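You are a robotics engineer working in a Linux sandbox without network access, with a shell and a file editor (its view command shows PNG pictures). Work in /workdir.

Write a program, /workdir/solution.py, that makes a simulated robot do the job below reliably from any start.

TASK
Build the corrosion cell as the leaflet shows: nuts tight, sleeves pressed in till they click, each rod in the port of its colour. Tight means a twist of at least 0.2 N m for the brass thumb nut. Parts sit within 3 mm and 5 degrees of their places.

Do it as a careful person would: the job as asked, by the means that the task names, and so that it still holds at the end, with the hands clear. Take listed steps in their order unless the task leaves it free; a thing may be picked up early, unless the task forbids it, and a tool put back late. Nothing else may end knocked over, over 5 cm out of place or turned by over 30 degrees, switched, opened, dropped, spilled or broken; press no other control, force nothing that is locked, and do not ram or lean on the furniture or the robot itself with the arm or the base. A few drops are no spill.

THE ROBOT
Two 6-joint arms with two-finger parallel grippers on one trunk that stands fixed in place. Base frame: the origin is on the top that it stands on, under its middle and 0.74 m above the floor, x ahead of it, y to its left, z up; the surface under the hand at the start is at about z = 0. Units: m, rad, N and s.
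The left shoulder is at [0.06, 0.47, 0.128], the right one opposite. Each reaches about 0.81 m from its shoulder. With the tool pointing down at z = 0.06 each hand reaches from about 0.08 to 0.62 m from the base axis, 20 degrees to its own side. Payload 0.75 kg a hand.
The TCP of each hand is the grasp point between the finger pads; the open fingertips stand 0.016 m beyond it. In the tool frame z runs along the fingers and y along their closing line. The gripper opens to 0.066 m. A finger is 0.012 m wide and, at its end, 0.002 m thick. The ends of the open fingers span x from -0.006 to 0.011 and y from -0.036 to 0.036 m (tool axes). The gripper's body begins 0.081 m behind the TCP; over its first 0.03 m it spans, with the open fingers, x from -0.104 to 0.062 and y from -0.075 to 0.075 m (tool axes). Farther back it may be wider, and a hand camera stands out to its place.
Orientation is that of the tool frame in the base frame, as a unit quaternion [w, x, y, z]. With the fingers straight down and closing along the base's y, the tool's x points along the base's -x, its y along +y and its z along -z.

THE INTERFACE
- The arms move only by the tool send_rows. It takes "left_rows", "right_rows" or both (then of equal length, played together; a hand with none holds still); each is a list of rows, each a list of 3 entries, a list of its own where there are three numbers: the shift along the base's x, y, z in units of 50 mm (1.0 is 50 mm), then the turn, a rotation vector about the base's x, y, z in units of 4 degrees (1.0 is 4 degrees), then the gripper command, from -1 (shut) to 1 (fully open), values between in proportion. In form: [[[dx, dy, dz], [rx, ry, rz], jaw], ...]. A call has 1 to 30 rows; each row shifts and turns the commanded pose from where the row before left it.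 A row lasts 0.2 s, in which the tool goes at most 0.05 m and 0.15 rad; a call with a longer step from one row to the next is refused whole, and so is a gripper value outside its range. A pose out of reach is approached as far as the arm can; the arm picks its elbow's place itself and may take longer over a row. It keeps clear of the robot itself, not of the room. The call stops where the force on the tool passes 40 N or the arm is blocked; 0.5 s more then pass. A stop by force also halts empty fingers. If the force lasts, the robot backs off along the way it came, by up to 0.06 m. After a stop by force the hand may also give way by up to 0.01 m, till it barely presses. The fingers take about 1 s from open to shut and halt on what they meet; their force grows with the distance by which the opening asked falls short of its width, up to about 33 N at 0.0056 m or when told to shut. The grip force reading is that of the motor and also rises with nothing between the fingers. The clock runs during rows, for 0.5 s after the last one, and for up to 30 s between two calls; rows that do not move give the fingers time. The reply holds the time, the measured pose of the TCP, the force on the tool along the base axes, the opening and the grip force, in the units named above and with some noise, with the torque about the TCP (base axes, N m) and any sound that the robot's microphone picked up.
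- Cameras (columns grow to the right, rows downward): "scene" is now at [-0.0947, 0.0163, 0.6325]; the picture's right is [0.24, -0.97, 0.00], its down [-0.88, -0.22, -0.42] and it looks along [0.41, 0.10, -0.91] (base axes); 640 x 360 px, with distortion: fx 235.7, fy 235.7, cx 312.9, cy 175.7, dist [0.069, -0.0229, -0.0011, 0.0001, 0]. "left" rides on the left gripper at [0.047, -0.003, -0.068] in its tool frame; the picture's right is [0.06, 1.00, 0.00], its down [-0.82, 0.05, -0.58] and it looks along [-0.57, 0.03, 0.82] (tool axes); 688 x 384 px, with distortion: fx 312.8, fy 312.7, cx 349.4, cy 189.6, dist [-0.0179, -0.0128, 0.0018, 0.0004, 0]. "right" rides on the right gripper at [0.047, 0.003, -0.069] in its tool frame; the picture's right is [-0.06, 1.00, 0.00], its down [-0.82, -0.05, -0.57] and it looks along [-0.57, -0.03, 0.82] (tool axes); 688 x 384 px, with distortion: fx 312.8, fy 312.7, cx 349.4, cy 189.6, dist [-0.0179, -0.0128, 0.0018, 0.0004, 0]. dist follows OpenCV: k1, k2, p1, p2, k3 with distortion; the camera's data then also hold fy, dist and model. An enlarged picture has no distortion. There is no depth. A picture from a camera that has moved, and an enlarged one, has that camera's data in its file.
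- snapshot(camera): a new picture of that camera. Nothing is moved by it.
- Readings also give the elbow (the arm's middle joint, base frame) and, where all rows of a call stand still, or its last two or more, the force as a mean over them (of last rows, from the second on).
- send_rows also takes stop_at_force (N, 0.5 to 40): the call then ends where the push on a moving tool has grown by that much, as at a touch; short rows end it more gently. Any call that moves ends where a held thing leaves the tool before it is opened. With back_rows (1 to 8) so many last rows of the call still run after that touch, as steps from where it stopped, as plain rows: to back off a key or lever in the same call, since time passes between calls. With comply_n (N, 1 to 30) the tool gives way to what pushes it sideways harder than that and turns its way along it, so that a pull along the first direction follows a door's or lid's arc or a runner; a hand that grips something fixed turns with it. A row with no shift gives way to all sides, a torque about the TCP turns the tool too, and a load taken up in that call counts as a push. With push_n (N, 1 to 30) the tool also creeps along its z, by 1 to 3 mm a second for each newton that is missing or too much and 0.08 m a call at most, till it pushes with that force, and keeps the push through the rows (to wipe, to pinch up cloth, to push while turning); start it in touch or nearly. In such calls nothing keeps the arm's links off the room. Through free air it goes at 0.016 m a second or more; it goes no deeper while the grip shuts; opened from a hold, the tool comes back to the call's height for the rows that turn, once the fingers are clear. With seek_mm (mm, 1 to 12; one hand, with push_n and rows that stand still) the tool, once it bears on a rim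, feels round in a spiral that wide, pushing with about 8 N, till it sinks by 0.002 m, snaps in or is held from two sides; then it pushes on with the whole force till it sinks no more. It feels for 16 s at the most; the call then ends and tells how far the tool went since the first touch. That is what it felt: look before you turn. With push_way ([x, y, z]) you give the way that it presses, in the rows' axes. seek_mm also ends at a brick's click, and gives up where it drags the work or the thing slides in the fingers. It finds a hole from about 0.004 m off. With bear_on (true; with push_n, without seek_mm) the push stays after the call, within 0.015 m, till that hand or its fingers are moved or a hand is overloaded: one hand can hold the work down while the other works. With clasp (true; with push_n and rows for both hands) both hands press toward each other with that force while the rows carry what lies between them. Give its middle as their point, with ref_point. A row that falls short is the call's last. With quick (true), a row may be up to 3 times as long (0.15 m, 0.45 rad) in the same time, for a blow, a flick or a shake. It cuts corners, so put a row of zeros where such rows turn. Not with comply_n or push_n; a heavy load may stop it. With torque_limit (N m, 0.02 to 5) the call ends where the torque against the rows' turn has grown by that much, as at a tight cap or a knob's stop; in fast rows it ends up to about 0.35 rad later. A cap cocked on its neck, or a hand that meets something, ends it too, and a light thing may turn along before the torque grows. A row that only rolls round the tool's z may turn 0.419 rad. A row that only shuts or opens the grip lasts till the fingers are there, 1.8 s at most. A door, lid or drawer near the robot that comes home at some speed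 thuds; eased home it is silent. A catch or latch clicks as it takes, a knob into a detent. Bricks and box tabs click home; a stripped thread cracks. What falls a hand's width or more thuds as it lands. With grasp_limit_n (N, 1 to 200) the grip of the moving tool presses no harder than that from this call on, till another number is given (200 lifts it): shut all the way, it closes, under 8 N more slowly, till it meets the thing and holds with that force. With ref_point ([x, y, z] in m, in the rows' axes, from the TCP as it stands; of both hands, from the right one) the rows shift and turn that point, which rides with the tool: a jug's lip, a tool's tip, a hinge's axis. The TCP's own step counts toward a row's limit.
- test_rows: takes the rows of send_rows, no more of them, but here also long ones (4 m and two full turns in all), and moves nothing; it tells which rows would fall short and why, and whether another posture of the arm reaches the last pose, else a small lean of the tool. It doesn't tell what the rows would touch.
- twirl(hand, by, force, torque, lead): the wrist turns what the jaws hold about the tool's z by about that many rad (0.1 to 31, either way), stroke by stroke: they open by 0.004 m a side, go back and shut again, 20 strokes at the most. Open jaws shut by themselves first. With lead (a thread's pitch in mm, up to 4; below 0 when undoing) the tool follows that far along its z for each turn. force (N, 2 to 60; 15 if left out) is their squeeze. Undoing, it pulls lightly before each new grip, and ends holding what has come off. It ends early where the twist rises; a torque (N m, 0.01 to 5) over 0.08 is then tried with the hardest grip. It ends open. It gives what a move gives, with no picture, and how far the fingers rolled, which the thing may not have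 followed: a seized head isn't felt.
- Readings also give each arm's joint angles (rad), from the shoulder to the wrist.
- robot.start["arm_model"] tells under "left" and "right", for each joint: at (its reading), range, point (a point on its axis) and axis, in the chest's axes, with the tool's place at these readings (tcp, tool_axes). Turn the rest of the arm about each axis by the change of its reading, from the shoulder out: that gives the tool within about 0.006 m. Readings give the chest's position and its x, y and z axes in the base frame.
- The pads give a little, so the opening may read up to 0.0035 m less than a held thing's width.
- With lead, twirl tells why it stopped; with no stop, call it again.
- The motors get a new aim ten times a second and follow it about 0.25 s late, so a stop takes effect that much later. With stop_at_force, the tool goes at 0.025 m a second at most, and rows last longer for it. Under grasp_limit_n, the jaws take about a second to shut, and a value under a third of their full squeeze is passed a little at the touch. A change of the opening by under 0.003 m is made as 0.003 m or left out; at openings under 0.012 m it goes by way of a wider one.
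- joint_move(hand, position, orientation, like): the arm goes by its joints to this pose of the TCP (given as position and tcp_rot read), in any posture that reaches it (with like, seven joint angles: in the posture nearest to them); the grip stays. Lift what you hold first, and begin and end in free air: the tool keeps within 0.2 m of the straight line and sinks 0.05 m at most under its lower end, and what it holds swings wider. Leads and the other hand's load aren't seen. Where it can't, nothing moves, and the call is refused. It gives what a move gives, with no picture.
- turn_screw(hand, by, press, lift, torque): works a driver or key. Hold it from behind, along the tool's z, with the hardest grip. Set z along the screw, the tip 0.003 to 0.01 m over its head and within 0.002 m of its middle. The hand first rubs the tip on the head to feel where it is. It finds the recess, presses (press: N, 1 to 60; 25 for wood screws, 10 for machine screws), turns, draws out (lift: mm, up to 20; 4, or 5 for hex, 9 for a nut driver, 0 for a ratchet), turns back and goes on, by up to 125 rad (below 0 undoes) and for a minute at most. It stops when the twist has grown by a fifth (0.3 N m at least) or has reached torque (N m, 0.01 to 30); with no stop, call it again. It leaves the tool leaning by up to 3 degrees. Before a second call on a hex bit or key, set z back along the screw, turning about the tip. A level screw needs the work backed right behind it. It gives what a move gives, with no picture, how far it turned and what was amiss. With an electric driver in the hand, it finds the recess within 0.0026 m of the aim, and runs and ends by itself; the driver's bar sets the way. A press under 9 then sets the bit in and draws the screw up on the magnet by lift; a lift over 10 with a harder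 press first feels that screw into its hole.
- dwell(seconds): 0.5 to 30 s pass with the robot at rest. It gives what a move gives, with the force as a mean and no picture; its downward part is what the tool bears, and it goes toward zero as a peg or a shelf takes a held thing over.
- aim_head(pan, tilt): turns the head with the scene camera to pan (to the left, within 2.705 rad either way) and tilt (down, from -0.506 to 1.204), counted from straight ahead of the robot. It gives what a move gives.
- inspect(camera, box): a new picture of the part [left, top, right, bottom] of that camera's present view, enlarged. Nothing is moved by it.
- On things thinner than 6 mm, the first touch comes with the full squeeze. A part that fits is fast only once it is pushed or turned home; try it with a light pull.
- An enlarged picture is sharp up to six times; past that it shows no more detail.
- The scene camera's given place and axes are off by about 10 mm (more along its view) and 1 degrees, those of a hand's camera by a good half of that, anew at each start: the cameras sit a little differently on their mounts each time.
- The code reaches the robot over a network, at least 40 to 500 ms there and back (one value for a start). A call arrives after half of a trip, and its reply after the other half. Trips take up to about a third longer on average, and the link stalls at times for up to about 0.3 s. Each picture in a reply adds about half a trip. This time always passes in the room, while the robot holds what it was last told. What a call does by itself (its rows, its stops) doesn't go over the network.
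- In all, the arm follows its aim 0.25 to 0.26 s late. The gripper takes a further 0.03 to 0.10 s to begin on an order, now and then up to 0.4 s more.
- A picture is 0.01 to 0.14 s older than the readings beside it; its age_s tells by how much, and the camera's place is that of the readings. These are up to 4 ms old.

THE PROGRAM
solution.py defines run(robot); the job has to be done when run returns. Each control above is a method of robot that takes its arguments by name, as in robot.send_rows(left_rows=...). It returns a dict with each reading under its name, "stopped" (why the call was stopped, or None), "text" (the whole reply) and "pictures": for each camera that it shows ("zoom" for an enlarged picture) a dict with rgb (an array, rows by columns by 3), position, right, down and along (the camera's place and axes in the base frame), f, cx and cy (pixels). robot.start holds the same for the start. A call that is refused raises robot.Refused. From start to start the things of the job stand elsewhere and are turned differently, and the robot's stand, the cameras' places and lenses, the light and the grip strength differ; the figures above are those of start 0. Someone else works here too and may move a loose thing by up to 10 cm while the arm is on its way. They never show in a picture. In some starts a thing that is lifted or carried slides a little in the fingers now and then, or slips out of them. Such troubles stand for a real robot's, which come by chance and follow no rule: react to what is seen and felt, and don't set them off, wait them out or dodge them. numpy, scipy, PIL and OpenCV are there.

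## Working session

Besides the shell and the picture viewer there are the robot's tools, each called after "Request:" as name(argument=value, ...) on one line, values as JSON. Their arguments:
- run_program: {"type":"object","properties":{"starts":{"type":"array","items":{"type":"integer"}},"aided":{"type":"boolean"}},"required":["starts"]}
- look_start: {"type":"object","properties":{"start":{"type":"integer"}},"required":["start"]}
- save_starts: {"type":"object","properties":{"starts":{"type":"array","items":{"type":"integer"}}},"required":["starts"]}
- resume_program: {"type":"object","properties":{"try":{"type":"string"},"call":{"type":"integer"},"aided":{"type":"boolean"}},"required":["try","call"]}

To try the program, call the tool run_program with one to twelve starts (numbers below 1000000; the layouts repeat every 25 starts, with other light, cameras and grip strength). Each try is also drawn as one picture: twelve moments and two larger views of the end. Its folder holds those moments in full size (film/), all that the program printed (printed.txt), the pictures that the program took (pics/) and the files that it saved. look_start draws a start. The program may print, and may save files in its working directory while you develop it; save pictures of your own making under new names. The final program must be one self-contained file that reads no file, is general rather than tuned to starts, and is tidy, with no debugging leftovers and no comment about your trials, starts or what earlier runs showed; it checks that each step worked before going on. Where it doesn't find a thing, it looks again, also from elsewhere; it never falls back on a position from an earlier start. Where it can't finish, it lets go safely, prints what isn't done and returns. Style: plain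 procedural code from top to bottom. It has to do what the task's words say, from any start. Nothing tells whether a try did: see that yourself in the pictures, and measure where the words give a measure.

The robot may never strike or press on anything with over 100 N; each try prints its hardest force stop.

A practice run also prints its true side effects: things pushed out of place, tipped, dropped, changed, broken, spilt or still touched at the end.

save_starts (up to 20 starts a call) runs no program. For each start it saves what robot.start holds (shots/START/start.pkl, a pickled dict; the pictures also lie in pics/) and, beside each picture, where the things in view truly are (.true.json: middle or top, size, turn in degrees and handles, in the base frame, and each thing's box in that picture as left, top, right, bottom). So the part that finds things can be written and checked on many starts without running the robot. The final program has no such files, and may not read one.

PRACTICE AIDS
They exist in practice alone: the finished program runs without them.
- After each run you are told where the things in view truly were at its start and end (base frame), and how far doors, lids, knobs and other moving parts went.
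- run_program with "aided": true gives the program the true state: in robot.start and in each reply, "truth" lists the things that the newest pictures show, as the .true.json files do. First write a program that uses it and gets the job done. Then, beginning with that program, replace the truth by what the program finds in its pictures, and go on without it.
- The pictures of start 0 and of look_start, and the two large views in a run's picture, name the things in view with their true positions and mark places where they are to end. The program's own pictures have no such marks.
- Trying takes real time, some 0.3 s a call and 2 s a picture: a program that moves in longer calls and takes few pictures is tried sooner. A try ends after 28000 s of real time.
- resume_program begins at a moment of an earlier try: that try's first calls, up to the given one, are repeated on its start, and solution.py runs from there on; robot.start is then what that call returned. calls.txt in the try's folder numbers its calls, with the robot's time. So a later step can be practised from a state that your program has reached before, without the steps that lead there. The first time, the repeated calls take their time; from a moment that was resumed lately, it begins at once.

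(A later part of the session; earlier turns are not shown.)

```bash
cd /workdir && cat src/c_vision* my/z_hooks.py my/lg.sh my/ed.py
```

```text
# ---------------------------------------------------------------- pictures

def given_pose(picture):
    u, _, v = np.linalg.svd(np.c_[picture["right"], picture["down"], picture["along"]])
    return pose(picture["position"], u @ v)


def make_view(picture, camera):
    """A picture with its lens and the pose of its camera."""
    return {"rgb": cv2.GaussianBlur(picture["rgb"].astype(np.float32), (0, 0), 0.7), "camera": camera,
            "f": np.array([picture["f"], picture.get("fy", picture["f"])]),
            "centre": np.array([picture["cx"], picture["cy"]]),
            "dist": np.array(picture.get("dist", np.zeros(5)), float),
            "size": np.array(picture["rgb"].shape[1::-1]), "hidden": None}


def mosaic(tiles, camera, f=950.0):
    """One view made of enlarged pictures that were taken from the same place."""
    corners = np.array([(np.array(c) - (t["cx"], t["cy"])) / t["f"] * f for t in tiles
                        for c in ((0, 0), t["rgb"].shape[1::-1])])
    centre, size = -corners.min(0), np.ptp(corners, axis=0).astype(int)
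    total = np.zeros((size[1], size[0], 4), np.float32)
    for t in tiles:
        s = f / t["f"]
        M = np.array([[s, 0, centre[0] - s * t["cx"]], [0, s, centre[1] - s * t["cy"]]])
        layers = np.dstack([t["rgb"], np.ones(t["rgb"].shape[:2])]).astype(np.float32)
        tile = cv2.warpAffine(layers, M, tuple(size.tolist()))
        both = (tile[..., 3] > 0.99) & (total[..., 3] > 0.99)
        if both.any():
            tile[..., :3] *= (total[both][:, :3] / total[both][:, 3:]).mean(0) / tile[both][:, :3].mean(0)
        total += tile
    picture = {"rgb": total[..., :3] / np.maximum(total[..., 3:], 1e-3), "f": f, "cx": centre[0], "cy": centre[1]}
    return dict(make_view(picture, camera), hidden=(total[..., 3] < 0.5).astype(np.uint8))


def project(view, points):
    """Pixels of points; those far outside the lens's field land far outside the picture."""
    X = (np.asarray(points, float) - view["camera"][:3, 3]) @ view["camera"][:3, :3]
    n = X[..., :2] / np.maximum(X[..., 2:], 0.003)
    x, y, k = n[..., 0], n[..., 1], view["dist"]
    r2 = np.minimum(x * x + y * y, 3.0)
    s = 1 + r2 * (k[0] + r2 * (k[1] + r2 * k[4]))
    xy = np.clip(x * y, -3, 3)
    bent = np.stack([x * s + 2 * k[2] * xy + k[3] * (r2 + 2 * np.minimum(x * x, 3)),
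                     y * s + 2 * k[3] * xy + k[2] * (r2 + 2 * np.minimum(y * y, 3))], -1)
    return np.where(X[..., 2:] > 0.003, view["centre"] + view["f"] * bent, -1e4)


def on_plane(view, pixels, z):
    """Where the rays through these pixels meet the level plane at height z."""
    K = np.array([[view["f"][0], 0, view["centre"][0]], [0, view["f"][1], view["centre"][1]], [0, 0, 1]])
    n = cv2.undistortPoints(np.array(pixels, float).reshape(-1, 1, 2), K, view["dist"]).reshape(-1, 2)
    rays = np.c_[n, np.ones(len(n))] @ view["camera"][:3, :3].T
    eye = view["camera"][:3, 3]
    return eye + rays * ((z - eye[2]) / np.minimum(rays[:, 2], -1e-3))[:, None]


def sample(image, pixels):
    m = np.clip(pixels, -50, 5000).astype(np.float32)
    shape = m.shape[:-1]
    m = m.reshape(-1, shape[-1], 2)
    out = cv2.remap(image, m, None, cv2.INTER_LINEAR, borderMode=cv2.BORDER_REPLICATE)
    return out.reshape(shape + image.shape[2:])


def in_sight(view, pixels, margin=3):
    ok = ((pixels > margin) & (pixels < view["size"] - 1 - margin)).all(-1)
    if view["hidden"] is not None:
        i = np.clip(pixels, 0, view["size"] - 1).astype(int)
        ok &= view["hidden"][i[..., 1], i[..., 0]] == 0
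    return ok


# ---------------------------------------------------------------- fitting edge models
# A model has rims (x, y, z, radius), flanks (x, y, z0, z1, radius) of upright
# cylinders, and solids (x, y, z0, z1, radius) that hide what lies behind them.

def blocked(solids, points, eye):
    """Which points are hidden from the eye by one of these upright cylinders."""
    out = np.zeros(len(points), bool)
    d = eye - points
    dz = np.where(abs(d[:, 2]) < 1e-9, 1e-9, d[:, 2])
    flat = np.maximum((d[:, :2] ** 2).sum(1), 1e-12)
    for x, y, z0, z1, radius in solids:
        a, b = (z0 + 0.3 * MM - points[:, 2]) / dz, (z1 - 0.3 * MM - points[:, 2]) / dz
        first, last = np.maximum(np.minimum(a, b), 0), np.minimum(np.maximum(a, b), 1)
        to = np.array([x, y]) - points[:, :2]
        t = np.clip((to * d[:, :2]).sum(1) / flat, first, np.maximum(first, last))
        out |= (first < last) & (np.linalg.norm(to - t[:, None] * d[:, :2], axis=1) < radius - 0.15 * MM)
    return out


def outline(model, T, view, others=(), spacing=3.0):
    """Visible edge points of a model at pose T: points, tangents (both in its frame) and edge numbers."""
    eye = apply(inverse(T), view["camera"][:3, 3])
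    step = spacing * length(eye - (0, 0, model["middle"])) / view["f"][0]
    points, tangents, numbers = [], [], []
    for x, y, z, radius in model["rims"]:
        a = np.linspace(0, 2 * math.pi, int(np.clip(2 * math.pi * radius / step, 16, 160)), endpoint=False)
        points.append(np.c_[x + radius * np.cos(a), y + radius * np.sin(a), np.full(len(a), z)])
        tangents.append(np.c_[-np.sin(a), np.cos(a), 0 * a])
        numbers.append(np.full(len(a), len(numbers)))
    for x, y, z0, z1, radius in model["flanks"]:
        toward = math.atan2(eye[1] - y, eye[0] - x)
        spread = math.acos(min(1.0, radius / max(math.hypot(eye[0] - x, eye[1] - y), 1e-6)))
        z = np.linspace(z0, z1, int(np.clip((z1 - z0) / step, 4, 30)) if spread > 0.3 else 0)
        both = [np.c_[np.tile(np.add((x, y), polar(radius, toward + s * spread)), (len(z), 1)), z] for s in (1, -1)]
        points.append(np.vstack(both))
        tangents.append(np.repeat([UP, -UP], len(z), axis=0))
        numbers.append(np.full(2 * len(z), len(numbers)))
    points, tangents, numbers = np.vstack(points), np.vstack(tangents), np.concatenate(numbers)
    ok = ~blocked(model["solids"], points, eye) & in_sight(view, project(view, apply(T, points)))
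    for solids, S in others:
        wider = [(x, y, z0 - MM, z1 + MM, r + MM) for x, y, z0, z1, r in solids]
        ok &= ~blocked(wider, apply(inverse(S) @ T, points), apply(inverse(S), view["camera"][:3, 3]))
    return points[ok], tangents[ok], numbers[ok]


def edge_normals(view, T, points, tangents):
    pixels = project(view, apply(T, points))
    along = project(view, apply(T, points + 1e-4 * tangents)) - pixels
    normals = np.c_[along[:, 1], -along[:, 0]]
    return pixels, normals / np.maximum(np.linalg.norm(normals, axis=1), 1e-9)[:, None]


def find_edges(view, pixels, normals, reach):
    """Offset and contrast of the clearest edge near each pixel, along its normal."""
    t = np.arange(-reach - 1, reach + 1.01, 0.5)
    profile = sample(view["rgb"], pixels[:, None] + normals[:, None] * t[:, None])
    level = profile.mean((1, 2))[:, None]
    slope = np.linalg.norm(profile[:, 3:] - profile[:, :-3], axis=2) / np.sqrt(level / 100 + 0.15)
    t = t[:-3] + 0.75
    peak = np.zeros_like(slope)
    peak[:, 1:-1] = slope[:, 1:-1] * (slope[:, 1:-1] >= slope[:, 2:]) * (slope[:, 1:-1] > slope[:, :-2])
    i = np.clip((np.sqrt(peak) / (1 + (t / reach) ** 2)).argmax(1), 1, len(t) - 2)
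    k = np.arange(len(pixels))
    a, b, c = slope[k, i - 1], slope[k, i], slope[k, i + 1]
    return t[i] + 0.25 * np.clip((a - c) / np.minimum(a - 2 * b + c, -1e-6), -1, 1), peak[k, i]


def fit_edges(views, edges_of, guess, doubt, reach, faint=6.0):
    """Moves a pose from the guess till the edges lie on the pictures' edges.

    doubt is the guess's spread along and about its own axes, reach the widest
    search in metres. Returns the pose, the share of edge points that were met
    and the pose's covariance.
    """
    doubt = np.maximum(np.array(doubt, float), 1e-7)
    T, share, weight = guess, 0.0, np.diag(1 / doubt ** 2)
    for part in (1.0, 1.0, 0.6, 0.35, 0.2, 0.1, 0.0, 0.0):
        rows, offsets, trust, scales = [], [], [], []
        for view in views:
            points, tangents = edges_of(T, view)[:2]
            if len(points) < 6:
                continue
            distance = length(apply(T, points.mean(0)) - view["camera"][:3, 3])
            window = max(2.0, part * reach * view["f"][0] / distance)
            pixels, normals = edge_normals(view, T, points, tangents)
            offset, contrast = find_edges(view, pixels, normals, window)
            rows.append(np.stack([((project(view, apply(nudged(T, 1e-5 * e), points)) - pixels) * normals).sum(1)
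                                  for e in np.eye(6)], 1) / 1e-5)
            offsets.append(offset)
            trust.append(np.clip(contrast / faint - 0.5, 0, 1))
            scales.append(np.full(len(points), window / 3))
        if not rows:
            return guess, 0.0, np.diag(doubt ** 2)
        J, offset, trust, scale = np.vstack(rows), *map(np.concatenate, (offsets, trust, scales))
        back, x = difference(T, guess), np.zeros(6)
        for widen in (3, 2, 1, 1, 1):
            w = trust / (1 + ((offset - J @ x) / (scale * widen)) ** 2) ** 2 / (3 * scale) ** 2
            weight = J.T @ (J * w[:, None]) + np.diag(1 / doubt ** 2)
            x = np.linalg.solve(weight, J.T @ (w * offset) + back / doubt ** 2)
        T = nudged(T, x)
        share = float(((abs(offset - J @ x) < 1.0) & (trust > 0.3)).mean()) * min(1.0, len(offset) / 30)
    return T, share, np.linalg.inv(weight)


def fit_model(views, model, guess, doubt, reach, others=()):
    return fit_edges(views, lambda T, view: outline(model, T, view, others), guess, doubt, reach, model["faint"])


def edge_scores(view, model, T, shifts, blur, others=()):
    """How well the model's edges meet the picture's when it is shifted by each of these."""
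    points, tangents, _ = outline(model, T, view, others)
    if len(points) < 12:
        return np.zeros(len(shifts))
    some = np.linspace(0, len(points) - 1, min(len(points), 110)).astype(int)
    normals = edge_normals(view, T, points[some], tangents[some])[1]
    pixels = project(view, apply(T, points[some]) + shifts[:, None])
    low = np.clip(pixels.min((0, 1)) - 4 * blur, 0, view["size"] - 8).astype(int)
    high = np.clip(pixels.max((0, 1)) + 4 * blur, low + 8, view["size"]).astype(int)
    soft = np.sqrt(cv2.GaussianBlur(view["rgb"][low[1]:high[1], low[0]:high[0]], (0, 0), blur) + 15) * 20
    du, dv = (sample(cv2.Sobel(soft, cv2.CV_32F, *d) / 8 * blur * 2.5, pixels - low) for d in ((1, 0), (0, 1)))
    across = np.linalg.norm(du * normals[:, :1] + dv * normals[:, 1:], axis=2)
    along = np.linalg.norm(du * normals[:, 1:] - dv * normals[:, :1], axis=2)
    seen = in_sight(view, pixels)
    return (np.tanh((across - along) / (2 * model["faint"])) * seen).sum(1) / np.maximum(seen.sum(1), 0.7 * len(some))


def search_model(view, model, guess, radius, doubt, others=(), turns=(0.0,), count=4):
    """Fits of a model at the best matching places within a radius of the guess, the best first."""
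    distance = length(apply(guess, (0, 0, model["middle"])) - view["camera"][:3, 3])
    step = max(radius / 45, 0.8 * MM, 1.5 * distance / view["f"][0])
    ticks = np.arange(-int(radius / step), int(radius / step) + 1) * step
    shifts = np.array([(x, y, 0) for x in ticks for y in ticks if math.hypot(x, y) <= radius])
    blur, starts = max(1.0, 0.6 * step * view["f"][0] / distance), []
    for turn in turns:
        T = guess @ upright(0, 0, 0, turn)
        scores = edge_scores(view, model, T, shifts, blur, others)
        for _ in range(count):
            i = scores.argmax()
            starts.append((scores[i], shifted(T, shifts[i])))
            scores[np.linalg.norm(shifts - shifts[i], axis=1) < 3 * step] = -1
    starts.sort(key=lambda start: -start[0])
    fits = [fit_model([view], model, T, doubt, 2 * step + doubt[2] / 2, others) for _, T in starts[:count]]
    return sorted(fits, key=lambda fit: -fit[1])


# ---- development hooks (not part of the final program)
import os as _os, pickle as _pk, time as _time, traceback as _tb
np.set_printoptions(precision=2,suppress=True,linewidth=200)
_LOG=open('log.txt','w'); _os.makedirs('dbg',exist_ok=True); _os.makedirs('states',exist_ok=True)
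_S={'calls':0,'clock':0,'n':0,'t0':_time.time(),'truth':None}
def note(*a): print('[%d|%.0f|%.0f]'%(_S['calls'],_S['clock'],_time.time()-_S['t0']),*a,file=_LOG,flush=True)
def fmt(T): return '(%.1f %.1f %.1f | tilt %.1f %.1f yaw %.1f)'%(*(T[:3,3]*1000),T[0,2]/DEG,T[1,2]/DEG,yaw_of(T)/DEG)
def tru(kind,T):
    w={'rod':'electrode','long rod':'electrode'}.get(kind,kind); c=[t for t in _S['truth'] or [] if t['name'].split()[-1] in (w,kind.split()[-1])]
    if not c: return ''
    t=min(c,key=lambda t:length(np.subtract(t['centre'][:2],T[:2,3])))
    return 'TRUE %.0f %.0f z %.0f..%.0f yaw %s'%(t['centre'][0]*1e3,t['centre'][1]*1e3,t['foot_top_z'][0]*1e3,t['foot_top_z'][1]*1e3,t.get('yaw')) if length(np.subtract(t['centre'][:2],T[:2,3]))<0.06 else ''
class Wrap:
    def __init__(s,rb): s.rb=rb; s.start=rb.start; s.Refused=rb.Refused
    def __getattr__(s,name):
        def call(**k):
            r=getattr(s.rb,name)(**k); _S['calls']+=1; _S['clock']=r.get('clock',_S['clock'])
            if r.get('truth'): _S['truth']=r['truth']
            extra=[l for l in r['text'].split('\n') if not l.startswith(('clock','left_','right_','chest','head pan','left joints allow','right joints allow','taken')) and 'times; it has' not in l]
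            if name not in('snapshot','inspect','joint_move') and (r['stopped'] or 'heard' in r['text'] or 'out of reach' in r['text'] or 'push_n' in k):
                h=k.get('hand') or ('left' if 'left_rows' in k else 'right')
                note('   >',name,'F',r.get(h+'_ft_force'),'w',r.get(h+'_gripper_width'),'|',' / '.join(extra)[:420])
            return r
        return call
def _draw(view,P):
    im=np.ascontiguousarray((255*(np.clip(view['rgb'][:,:,::-1],0,255)/255)**0.8).astype(np.uint8))
    for k,pts in enumerate(P):
        for u in project(view,pts):
            if abs(u).max()<3000: cv2.circle(im,tuple(int(v) for v in u*8),7,[(255,0,255),(0,255,255),(255,255,0)][k%3],-1,cv2.LINE_AA,3)
    return im
def dbg(view,name,*items,others=(),**extra):
    _S['n']+=1; f='dbg/%03d_%s'%(_S['n'],name.replace(' ','_'))
    cv2.imwrite(f+'.jpg',_draw(view,[apply(T,outline(MODELS[k],T,view,others,7)[0]) for k,T in items]))
    d={k:v for k,v in view.items() if k not in('rgb','raw','hidden','hsv')}; d['pic']={k:v for k,v in view['raw'].items() if k!='rgb'}
    d['jpg']=cv2.imencode('.jpg',np.clip(view['raw']['rgb'],0,255).astype(np.uint8),[cv2.IMWRITE_JPEG_QUALITY,97])[1]; d['hidden']=None if view['hidden'] is None else cv2.imencode('.png',view['hidden'])[1]; d.update(extra,others=others)
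    _pk.dump(d,open(f+'.pkl','wb'))
    return '#%d'%_S['n']
_make_view=make_view
def make_view(picture,camera):
    v=_make_view(picture,camera); v['raw']=picture; return v
def checkpoint(job):
    rb=job['robot']
    for o in [job]+job['arms']: o['robot']=None
    _pk.dump(dict(job=job,calls=_S['calls'],pictures={k:dict(p,rgb=p['rgb'][:,:,:1]*0) for k,p in rb.start['pictures'].items()}),open('states/%d.pkl'%_S['calls'],'wb'))
    for o in [job]+job['arms']: o['robot']=rb
    return ''
def trouble_picture(job):
    return _tb.format_exc().strip().split('\n')[-3].strip()[-60:]
def load_state(path,robot):
    pass
    d=_pk.load(open(path,'rb')); _S['calls']=d['calls']; robot.start=dict(robot.start,pictures=d['pictures']); job=d['job']
    for o in [job]+job['arms']: o['robot']=robot
    for t in job['things']: t.setdefault('tried',[])
    return job
_run=run
def run(robot):
    try: _run(Wrap(robot))
    finally: note('END','rss %.0f MB cpu %.0f'%(_res.getrusage(0).ru_maxrss/1e3,_time.process_time())); print('calls',_S['calls'],'clock %.0f'%_S['clock'],'real %.0f'%(_time.time()-_S['t0']))
import resource as _res
_end=note
#!/bin/bash
# lg.sh rundir from to [pattern]  -> compact log lines between two call numbers
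awk -F'[][|]' -v a=${2:-0} -v b=${3:-99999} '/^\[/{c=$2} c>=a&&c<=b' /workdir/runs/$(cd /workdir/runs; ls -d $1 2>/dev/null || ls -d $1*)/log.txt | grep -v '  spot\|  placing\|span\|torque grew' | grep -E "${4:-.}" | sed -E 's/ TRUE/ T/g; s/\| tilt/|/g; s/^\[([0-9]+)\|[0-9]+\|[0-9]+\]/\1/; s/ was \([^)]*\)//; s/ +/ /g; s/yaw //g; s/-0\.0 /0 /g; s/ 0\.0 / 0 /g' | cut -c1-${W:-170}
import glob as _g
def _p(f): return _g.glob('/workdir/src/'+f+'*')[0]
def sub(f,a,b):
    s=open(_p(f)).read(); assert s.count(a)==1,(f,s.count(a),a); open(_p(f),'w').write(s.replace(a,b))
def cut(f,start,end,new):
    s=open(_p(f)).read(); i=s.index(start); j=len(s) if end is None else s.index(end,i); open(_p(f),'w').write(s[:i]+new+s[j:])
```

```bash
cd /workdir && W=220 my/lg.sh 033_start10 140 240 | head -90; ls runs/033_start10; cat runs/033_start10/printed.txt | tail -30
```

```text
140 line_up [-0.01 1.54] 3.1 [ 0.5 -0.18 6.21 -0.36 0.3 1.93]
142 line_up [-0.44 0.53] 3.0 [-0.04 3.58 0.21 -1.47 2.79 2.18]
143 dipped to -8.4 of -8.0 [-0.49 0.27 -8.38] [ 0.3 -6.1 -0.7]
143 lowered to -0.4 [-0.49 0.27 -0.38] drift [0. 0. 0.]
148 measure stand #30 (168.5 -30.1 -0.4 | 0 0 -102.6) 0.65 T 165 -29 z 0..120 168.0
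149 measure gasket #31 (169.2 -30.6 83.1 | 0 0 -62.6) 0.92 T 166 -30 z 83..94 -170.0
149 seated gasket [-0.23 0.79 0.47]
149 STEP install_next ['lid'] 
149 PLAN lid left [270. 0.] 0.8451690764540913
151 measure stand #32 (168.5 -30.6 -0.5 | 0.1 0 -102.5) 0.58 T 165 -29 z 0..120 168.0
153 measure lid #33 (264.8 368.7 0.3 | -0.2 -0.1 -173.4) 1.00 T 255 371 z 0..28 97.0
156 closed in (-0.4 0.4 -0.3 | -0.1 0.2 0.1)
157 measure lid #34 (264.6 368.8 0.4 | -0.2 -0.2 -173.4) 0.87 T 255 371 z 0..28 97.0
158 closed 0.0283 32.2
160 load lid #35 0.90 [ 0.36 -0.25 0.3 -0.52 0.23 -0.31] (262.7 370.5 37.8 | -0.3 -0.5 -173.1) T 253 372 z 37..66 97.0
162 load lid #36 0.91 [-0.01 0.01 0.01 0.02 -0.03 0.02] (169.6 -30.7 142.1 | -0.1 -0.2 -102.6) T 167 -30 z 142..170 168.0
165 load lid #37 0.91 [-0. 0.01 0.01 0.03 0. 0. ] (168.6 -28.9 131.9 | -0.1 0.6 -102.6) T 166 -28 z 130..161 168.0
165 line_up [0.11 1.76] 12.4 [ 0.45 -1.98 -11.33 0.84 18.34 1.93]
167 line_up [-0.93 0.21] 4.2 [-1.71 1.83 -0.45 0.06 2.12 -6.68]
169 line_up [-0.19 -0.51] 6.0 [-0.77 -0.88 -1.87 0.53 -0.18 -5. ]
170 dipped to -11.7 of -10.0 [ -0.94 0.76 -11.7 ] [ 0.2 -2.6 -3.6]
171 sink [-0.53 0.17 3.41] [ 0.7 -0.9 -0.4] 0.0283
172 sink [-0.56 0.31 6.36] [-1.4 3.9 -0.2] 0.0283
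172 lowered to 0.3 [-0.46 0.07 0.35] drift [0. 0. 0.]
177 measure lid #38 (168.0 -30.8 93.9 | -0.1 0.1 -102.6) 0.97 T 165 -30 z 94..122 168.0
177 seated lid [-0.47 -0.14 0.42]
177 STEP install_next ['nut'] 
177 PLAN nut right [80. 0.] 2.0577007441610884
180 measure nut #39 (262.0 -168.9 0.2 | 0 0 0.0) 0.84 T 259 -167 z 0..15 108.0
183 closed in (-0.2 -0.3 0.6 | -0.1 0.1 0.3)
184 measure nut #40 (262.2 -169.0 0.1 | 0 0.0 0.0) 0.78 T 259 -167 z 0..15 108.0
185 closed 0.026 33.0
187 load nut #41 0.77 [ 0.34 0.08 0.81 0.04 -1.25 0. ] (262.0 -167.9 38.6 | -0.3 -1.4 -0.1) T 259 -167 z 39..54 108.0
188 > send_rows F [2.2, 3.6, 2.7] w 0 | heard: thud / stopped in row 8 (right hand): the held thing left the tool; the commanded pose is now the measured one
188 TROUBLE the right arm was stopped on its way: stopped in row 8 (right hand): the held thing left the tool; the commanded pose is now the measured one File "solution.py", line 702, in play_freely
190 STEP install_next ['nut'] 
203 scene view #42
203 searching ['nut'] [ 0.45 -0.2 0. ]
205 search view #43
205 searching ['nut'] [ 0.42 -0.38 0. ]
207 search view #44
207 searching ['nut'] [ 0.28 -0.03 0. ]
209 search view #45
209 searching ['nut'] [ 0.22 -0.15 0. ]
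211 search view #46
211 searching ['nut'] [ 0.18 -0.45 0. ]
213 search view #47
213 searching ['nut'] [ 0.36 -0.45 0. ]
215 search view #48
215 searching ['nut'] [ 0.54 -0.45 0. ]
217 search view #49
217 searching ['nut'] [ 0.18 -0.18 0. ]
219 search view #50
219 searching ['nut'] [ 0.36 -0.18 0. ]
221 search view #51
221 searching ['nut'] [ 0.54 -0.18 0. ]
223 search view #52
223 searching ['nut'] [0.18 0.15 0. ]
226 search view #53
226 PLAN nut right [50. 0.] 2.0126767710396702
229 measure nut #54 (128.6 -279.4 0 | 0 0.0 -0.0) 0.00 
229 TROUBLE the nut is not where it was File "solution.py", line 1250, in locate
231 STEP install_next ['nut'] 
calls.txt
dbg
film
film.png
log.txt
pics
printed.txt
solution.py
states
Trouble: the right arm was stopped on its way: stopped in row 8 (right hand): the held thing left the tool; the commanded pose is now the measured one
Trouble: the nut is not where it was
Trouble: no hand can bring the nut to its place
Trouble: no hand can bring the nut to its place
Trouble: no hand can bring the nut to its place
Trouble: no hand can bring the nut to its place
Trouble: no hand can bring the nut to its place
Trouble: no hand can bring the nut to its place
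Trouble: no hand can bring the nut to its place
Stopped: a step failed 7 times
Not done: nut not in place, nut not fast, nut not fast, sleeve not in place, sleeve not in place, sleeve not in place, sleeve not in place, sleeve not in place, sleeve not in place, green rod not in place, red rod not in place, red rod not in place, yellow rod not in place, blue rod not in place, purple rod not in place
calls 316 clock 812 real 1616
```

View /workdir/runs/033_start10/film.png

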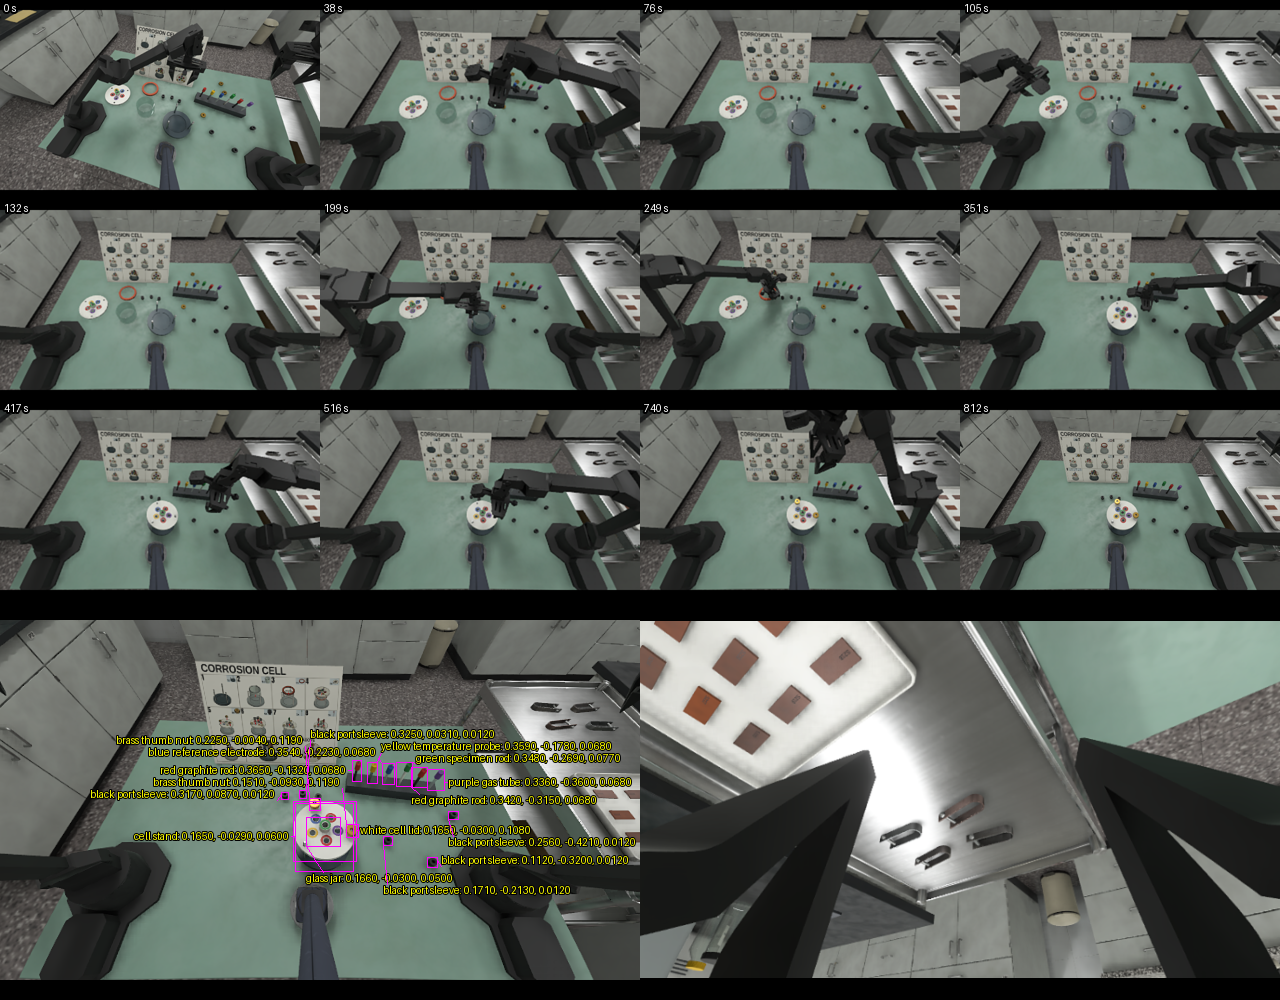

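```bash
cd /workdir && ls runs/033_start10/dbg | grep jpg | tr '\n' ' '; cat my/tile.py; python3 my/tile.py my/o1.png 3 0.62 runs/033_start10/dbg/04[3-9]_search.jpg runs/033_start10/dbg/05[0-3]_search.jpg; sed -n 186,192p runs/033_start10/calls.txt | cut -c1-400
```

```text
001_scene.jpg 002_cal_stand.jpg 003_cal_stand.jpg 004_cal_stand.jpg 005_cal_stand.jpg 006_cal_stand.jpg 007_cal_lid.jpg 008_cal_lid.jpg 009_cal_lid.jpg 010_cal_lid.jpg 011_cal_lid.jpg 012_cal_stand.jpg 013_cal_stand.jpg 014_scene.jpg 015_jar.jpg 016_jar.jpg 017_load_jar.jpg 018_load_jar.jpg 019_stand.jpg 020_load_jar.jpg 021_load_jar.jpg 022_stand.jpg 023_jar.jpg 024_gasket.jpg 025_gasket.jpg 026_load_gasket.jpg 027_load_gasket.jpg 028_stand.jpg 029_load_gasket.jpg 030_stand.jpg 031_gasket.jpg 032_stand.jpg 033_lid.jpg 034_lid.jpg 035_load_lid.jpg 036_load_lid.jpg 037_load_lid.jpg 038_lid.jpg 039_nut.jpg 040_nut.jpg 041_load_nut.jpg 042_scene.jpg 043_search.jpg 044_search.jpg 045_search.jpg 046_search.jpg 047_search.jpg 048_search.jpg 049_search.jpg 050_search.jpg 051_search.jpg 052_search.jpg 053_search.jpg 054_nut.jpg 055_scene.jpg 056_search.jpg 057_search.jpg 058_search.jpg 059_search.jpg 060_search.jpg 061_nut.jpg 062_nut.jpg 063_load_nut.jpg 064_load_nut.jpg 065_lid.jpg 066_load_nut.jpg 067_lid.jpg 068_nut.jpg 069_nut.jpg 070_nut.jpg 071_load_nut.jpg 072_load_nut.jpg 073_lid.jpg 074_load_nut.jpg 075_lid.jpg 076_nut.jpg import cv2,numpy as np,sys
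# usage: tile.py out cols scale files...
out=sys.argv[1]; cols=int(sys.argv[2]); sc=float(sys.argv[3]); fs=sys.argv[4:]
I=[]
for f in fs:
    im=cv2.imread(f); 
    im=cv2.resize(im,(int(640*sc),int(358*sc)),interpolation=cv2.INTER_AREA)
    cv2.putText(im,f.split('/')[-1][:-4],(3,14),0,0.45,(0,255,255),1)
    I.append(im)
while len(I)%cols: I.append(np.zeros_like(I[0]))
cv2.imwrite(out,np.vstack([np.hstack(I[i:i+cols]) for i in range(0,len(I),cols)]))
186 356.5 s send_rows
187 356.7 s inspect
188 360.6 s send_rows
189 362.1 s send_rows
190 364.3 s send_rows
191 368.7 s send_rows
192 369.7 s joint_move
```

View /workdir/my/o1.png

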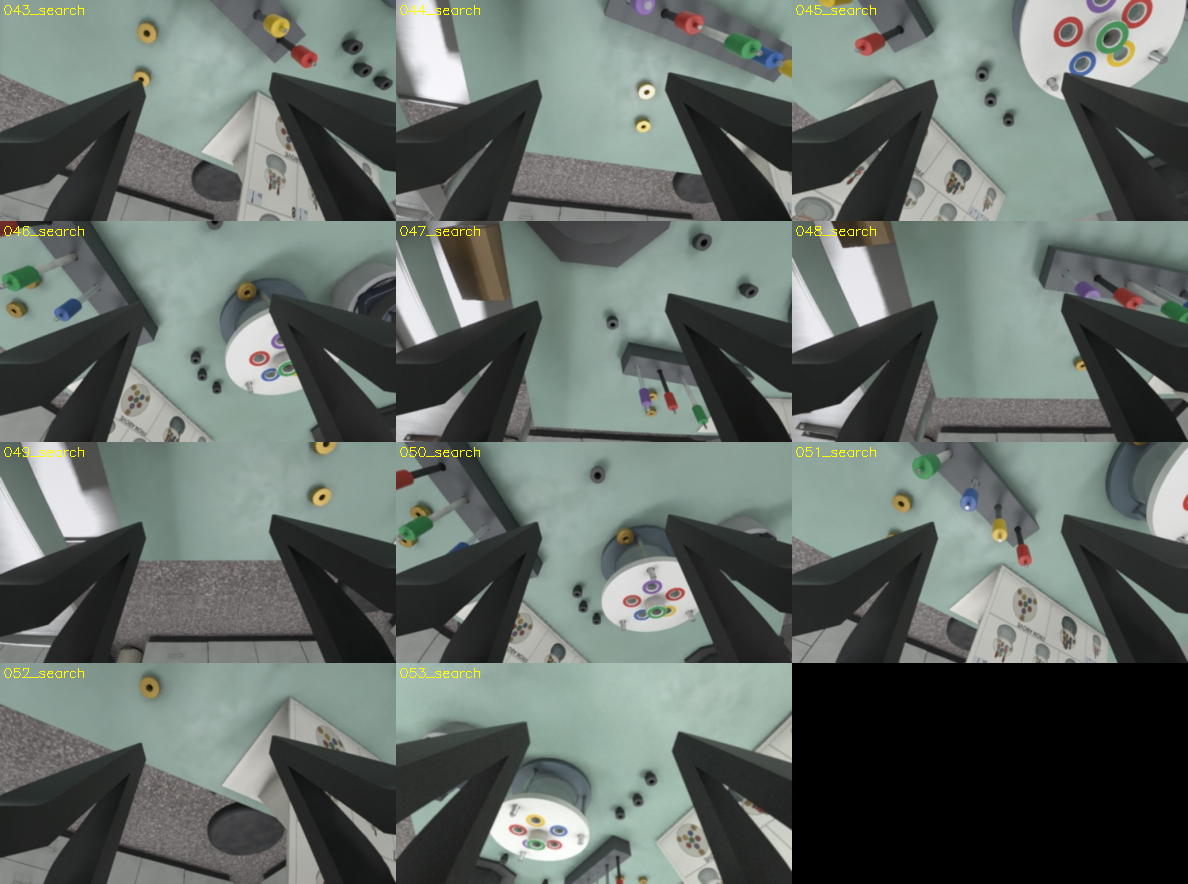

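```bash
cd /workdir && grep -H -E "left the tool|slipped out|thud" runs/*/log.txt | sed -E 's/runs\///; s/log.txt//' | cut -c1-200; echo; ls runs | tr '\n' ' '
```

```text
011_start4/:[44|106]    > send_rows {} F [1.1, -2.5, -0.3] w 0.0 | stopped in row 6 (left hand): the held thing left the tool; the commanded pose is now the measured one
012_start4/:[42|113]    > send_rows {} F [2.6, -2.9, 0.9] w 0.0 | stopped in row 4 (left hand): the held thing left the tool; the commanded pose is now the measured one
022_start13/:[216|464]    > send_rows {'torque_limit': 0.2} F [1.4, 1.2, 0.0] w 0.0 | stopped in row 7 (right hand): the held thing left the tool; the commanded pose is now the measured one
028_start1/:[373|850|1096]    > send_rows F [-0.9, -2.7, -1.7] w 0.0139 | stopped in row 4 (right hand): the held thing left the tool; the commanded pose is now the measured one
032_start5/:[207|321|627]    > send_rows F [-3.1, 0.2, -0.6] w 0.0 | stopped in row 6 (right hand): the held thing left the tool; the commanded pose is now the measured one
032_start5/:[207|321|627] TROUBLE the right arm was stopped on its way: stopped in row 6 (right hand): the held thing left the tool; the commanded pose is now the measured one File "solution.py", line
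033_start10/:[188|361|572]    > send_rows F [2.2, 3.6, 2.7] w 0.0 | heard: thud / stopped in row 8 (right hand): the held thing left the tool; the commanded pose is now the measured one
033_start10/:[188|361|572] TROUBLE the right arm was stopped on its way: stopped in row 8 (right hand): the held thing left the tool; the commanded pose is now the measured one File "solution.py", lin
033_start12/:[149|268|435]    > send_rows F [5.9, -5.6, 3.1] w 0.0 | stopped in row 5 (left hand): the held thing left the tool; the commanded pose is now the measured one
033_start12/:[149|268|435] TROUBLE the left arm was stopped on its way: stopped in row 5 (left hand): the held thing left the tool; the commanded pose is now the measured one File "solution.py", line 
033_start12/:[264|474|697]    > send_rows F [2.5, 1.8, 0.7] w 0.0 | stopped in row 6 (right hand): the held thing left the tool; the commanded pose is now the measured one
033_start12/:[264|474|697] TROUBLE the right arm was stopped on its way: stopped in row 6 (right hand): the held thing left the tool; the commanded pose is now the measured one File "solution.py", lin

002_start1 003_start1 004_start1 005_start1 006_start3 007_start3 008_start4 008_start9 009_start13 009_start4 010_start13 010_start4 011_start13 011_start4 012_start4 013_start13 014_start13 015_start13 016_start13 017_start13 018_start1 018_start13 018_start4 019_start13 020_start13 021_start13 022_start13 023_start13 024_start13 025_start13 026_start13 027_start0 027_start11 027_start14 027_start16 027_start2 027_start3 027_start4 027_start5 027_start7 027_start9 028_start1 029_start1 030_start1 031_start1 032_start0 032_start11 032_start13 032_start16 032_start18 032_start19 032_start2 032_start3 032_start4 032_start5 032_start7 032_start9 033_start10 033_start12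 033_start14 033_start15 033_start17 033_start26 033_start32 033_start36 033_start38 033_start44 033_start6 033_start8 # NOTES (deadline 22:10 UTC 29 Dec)
```

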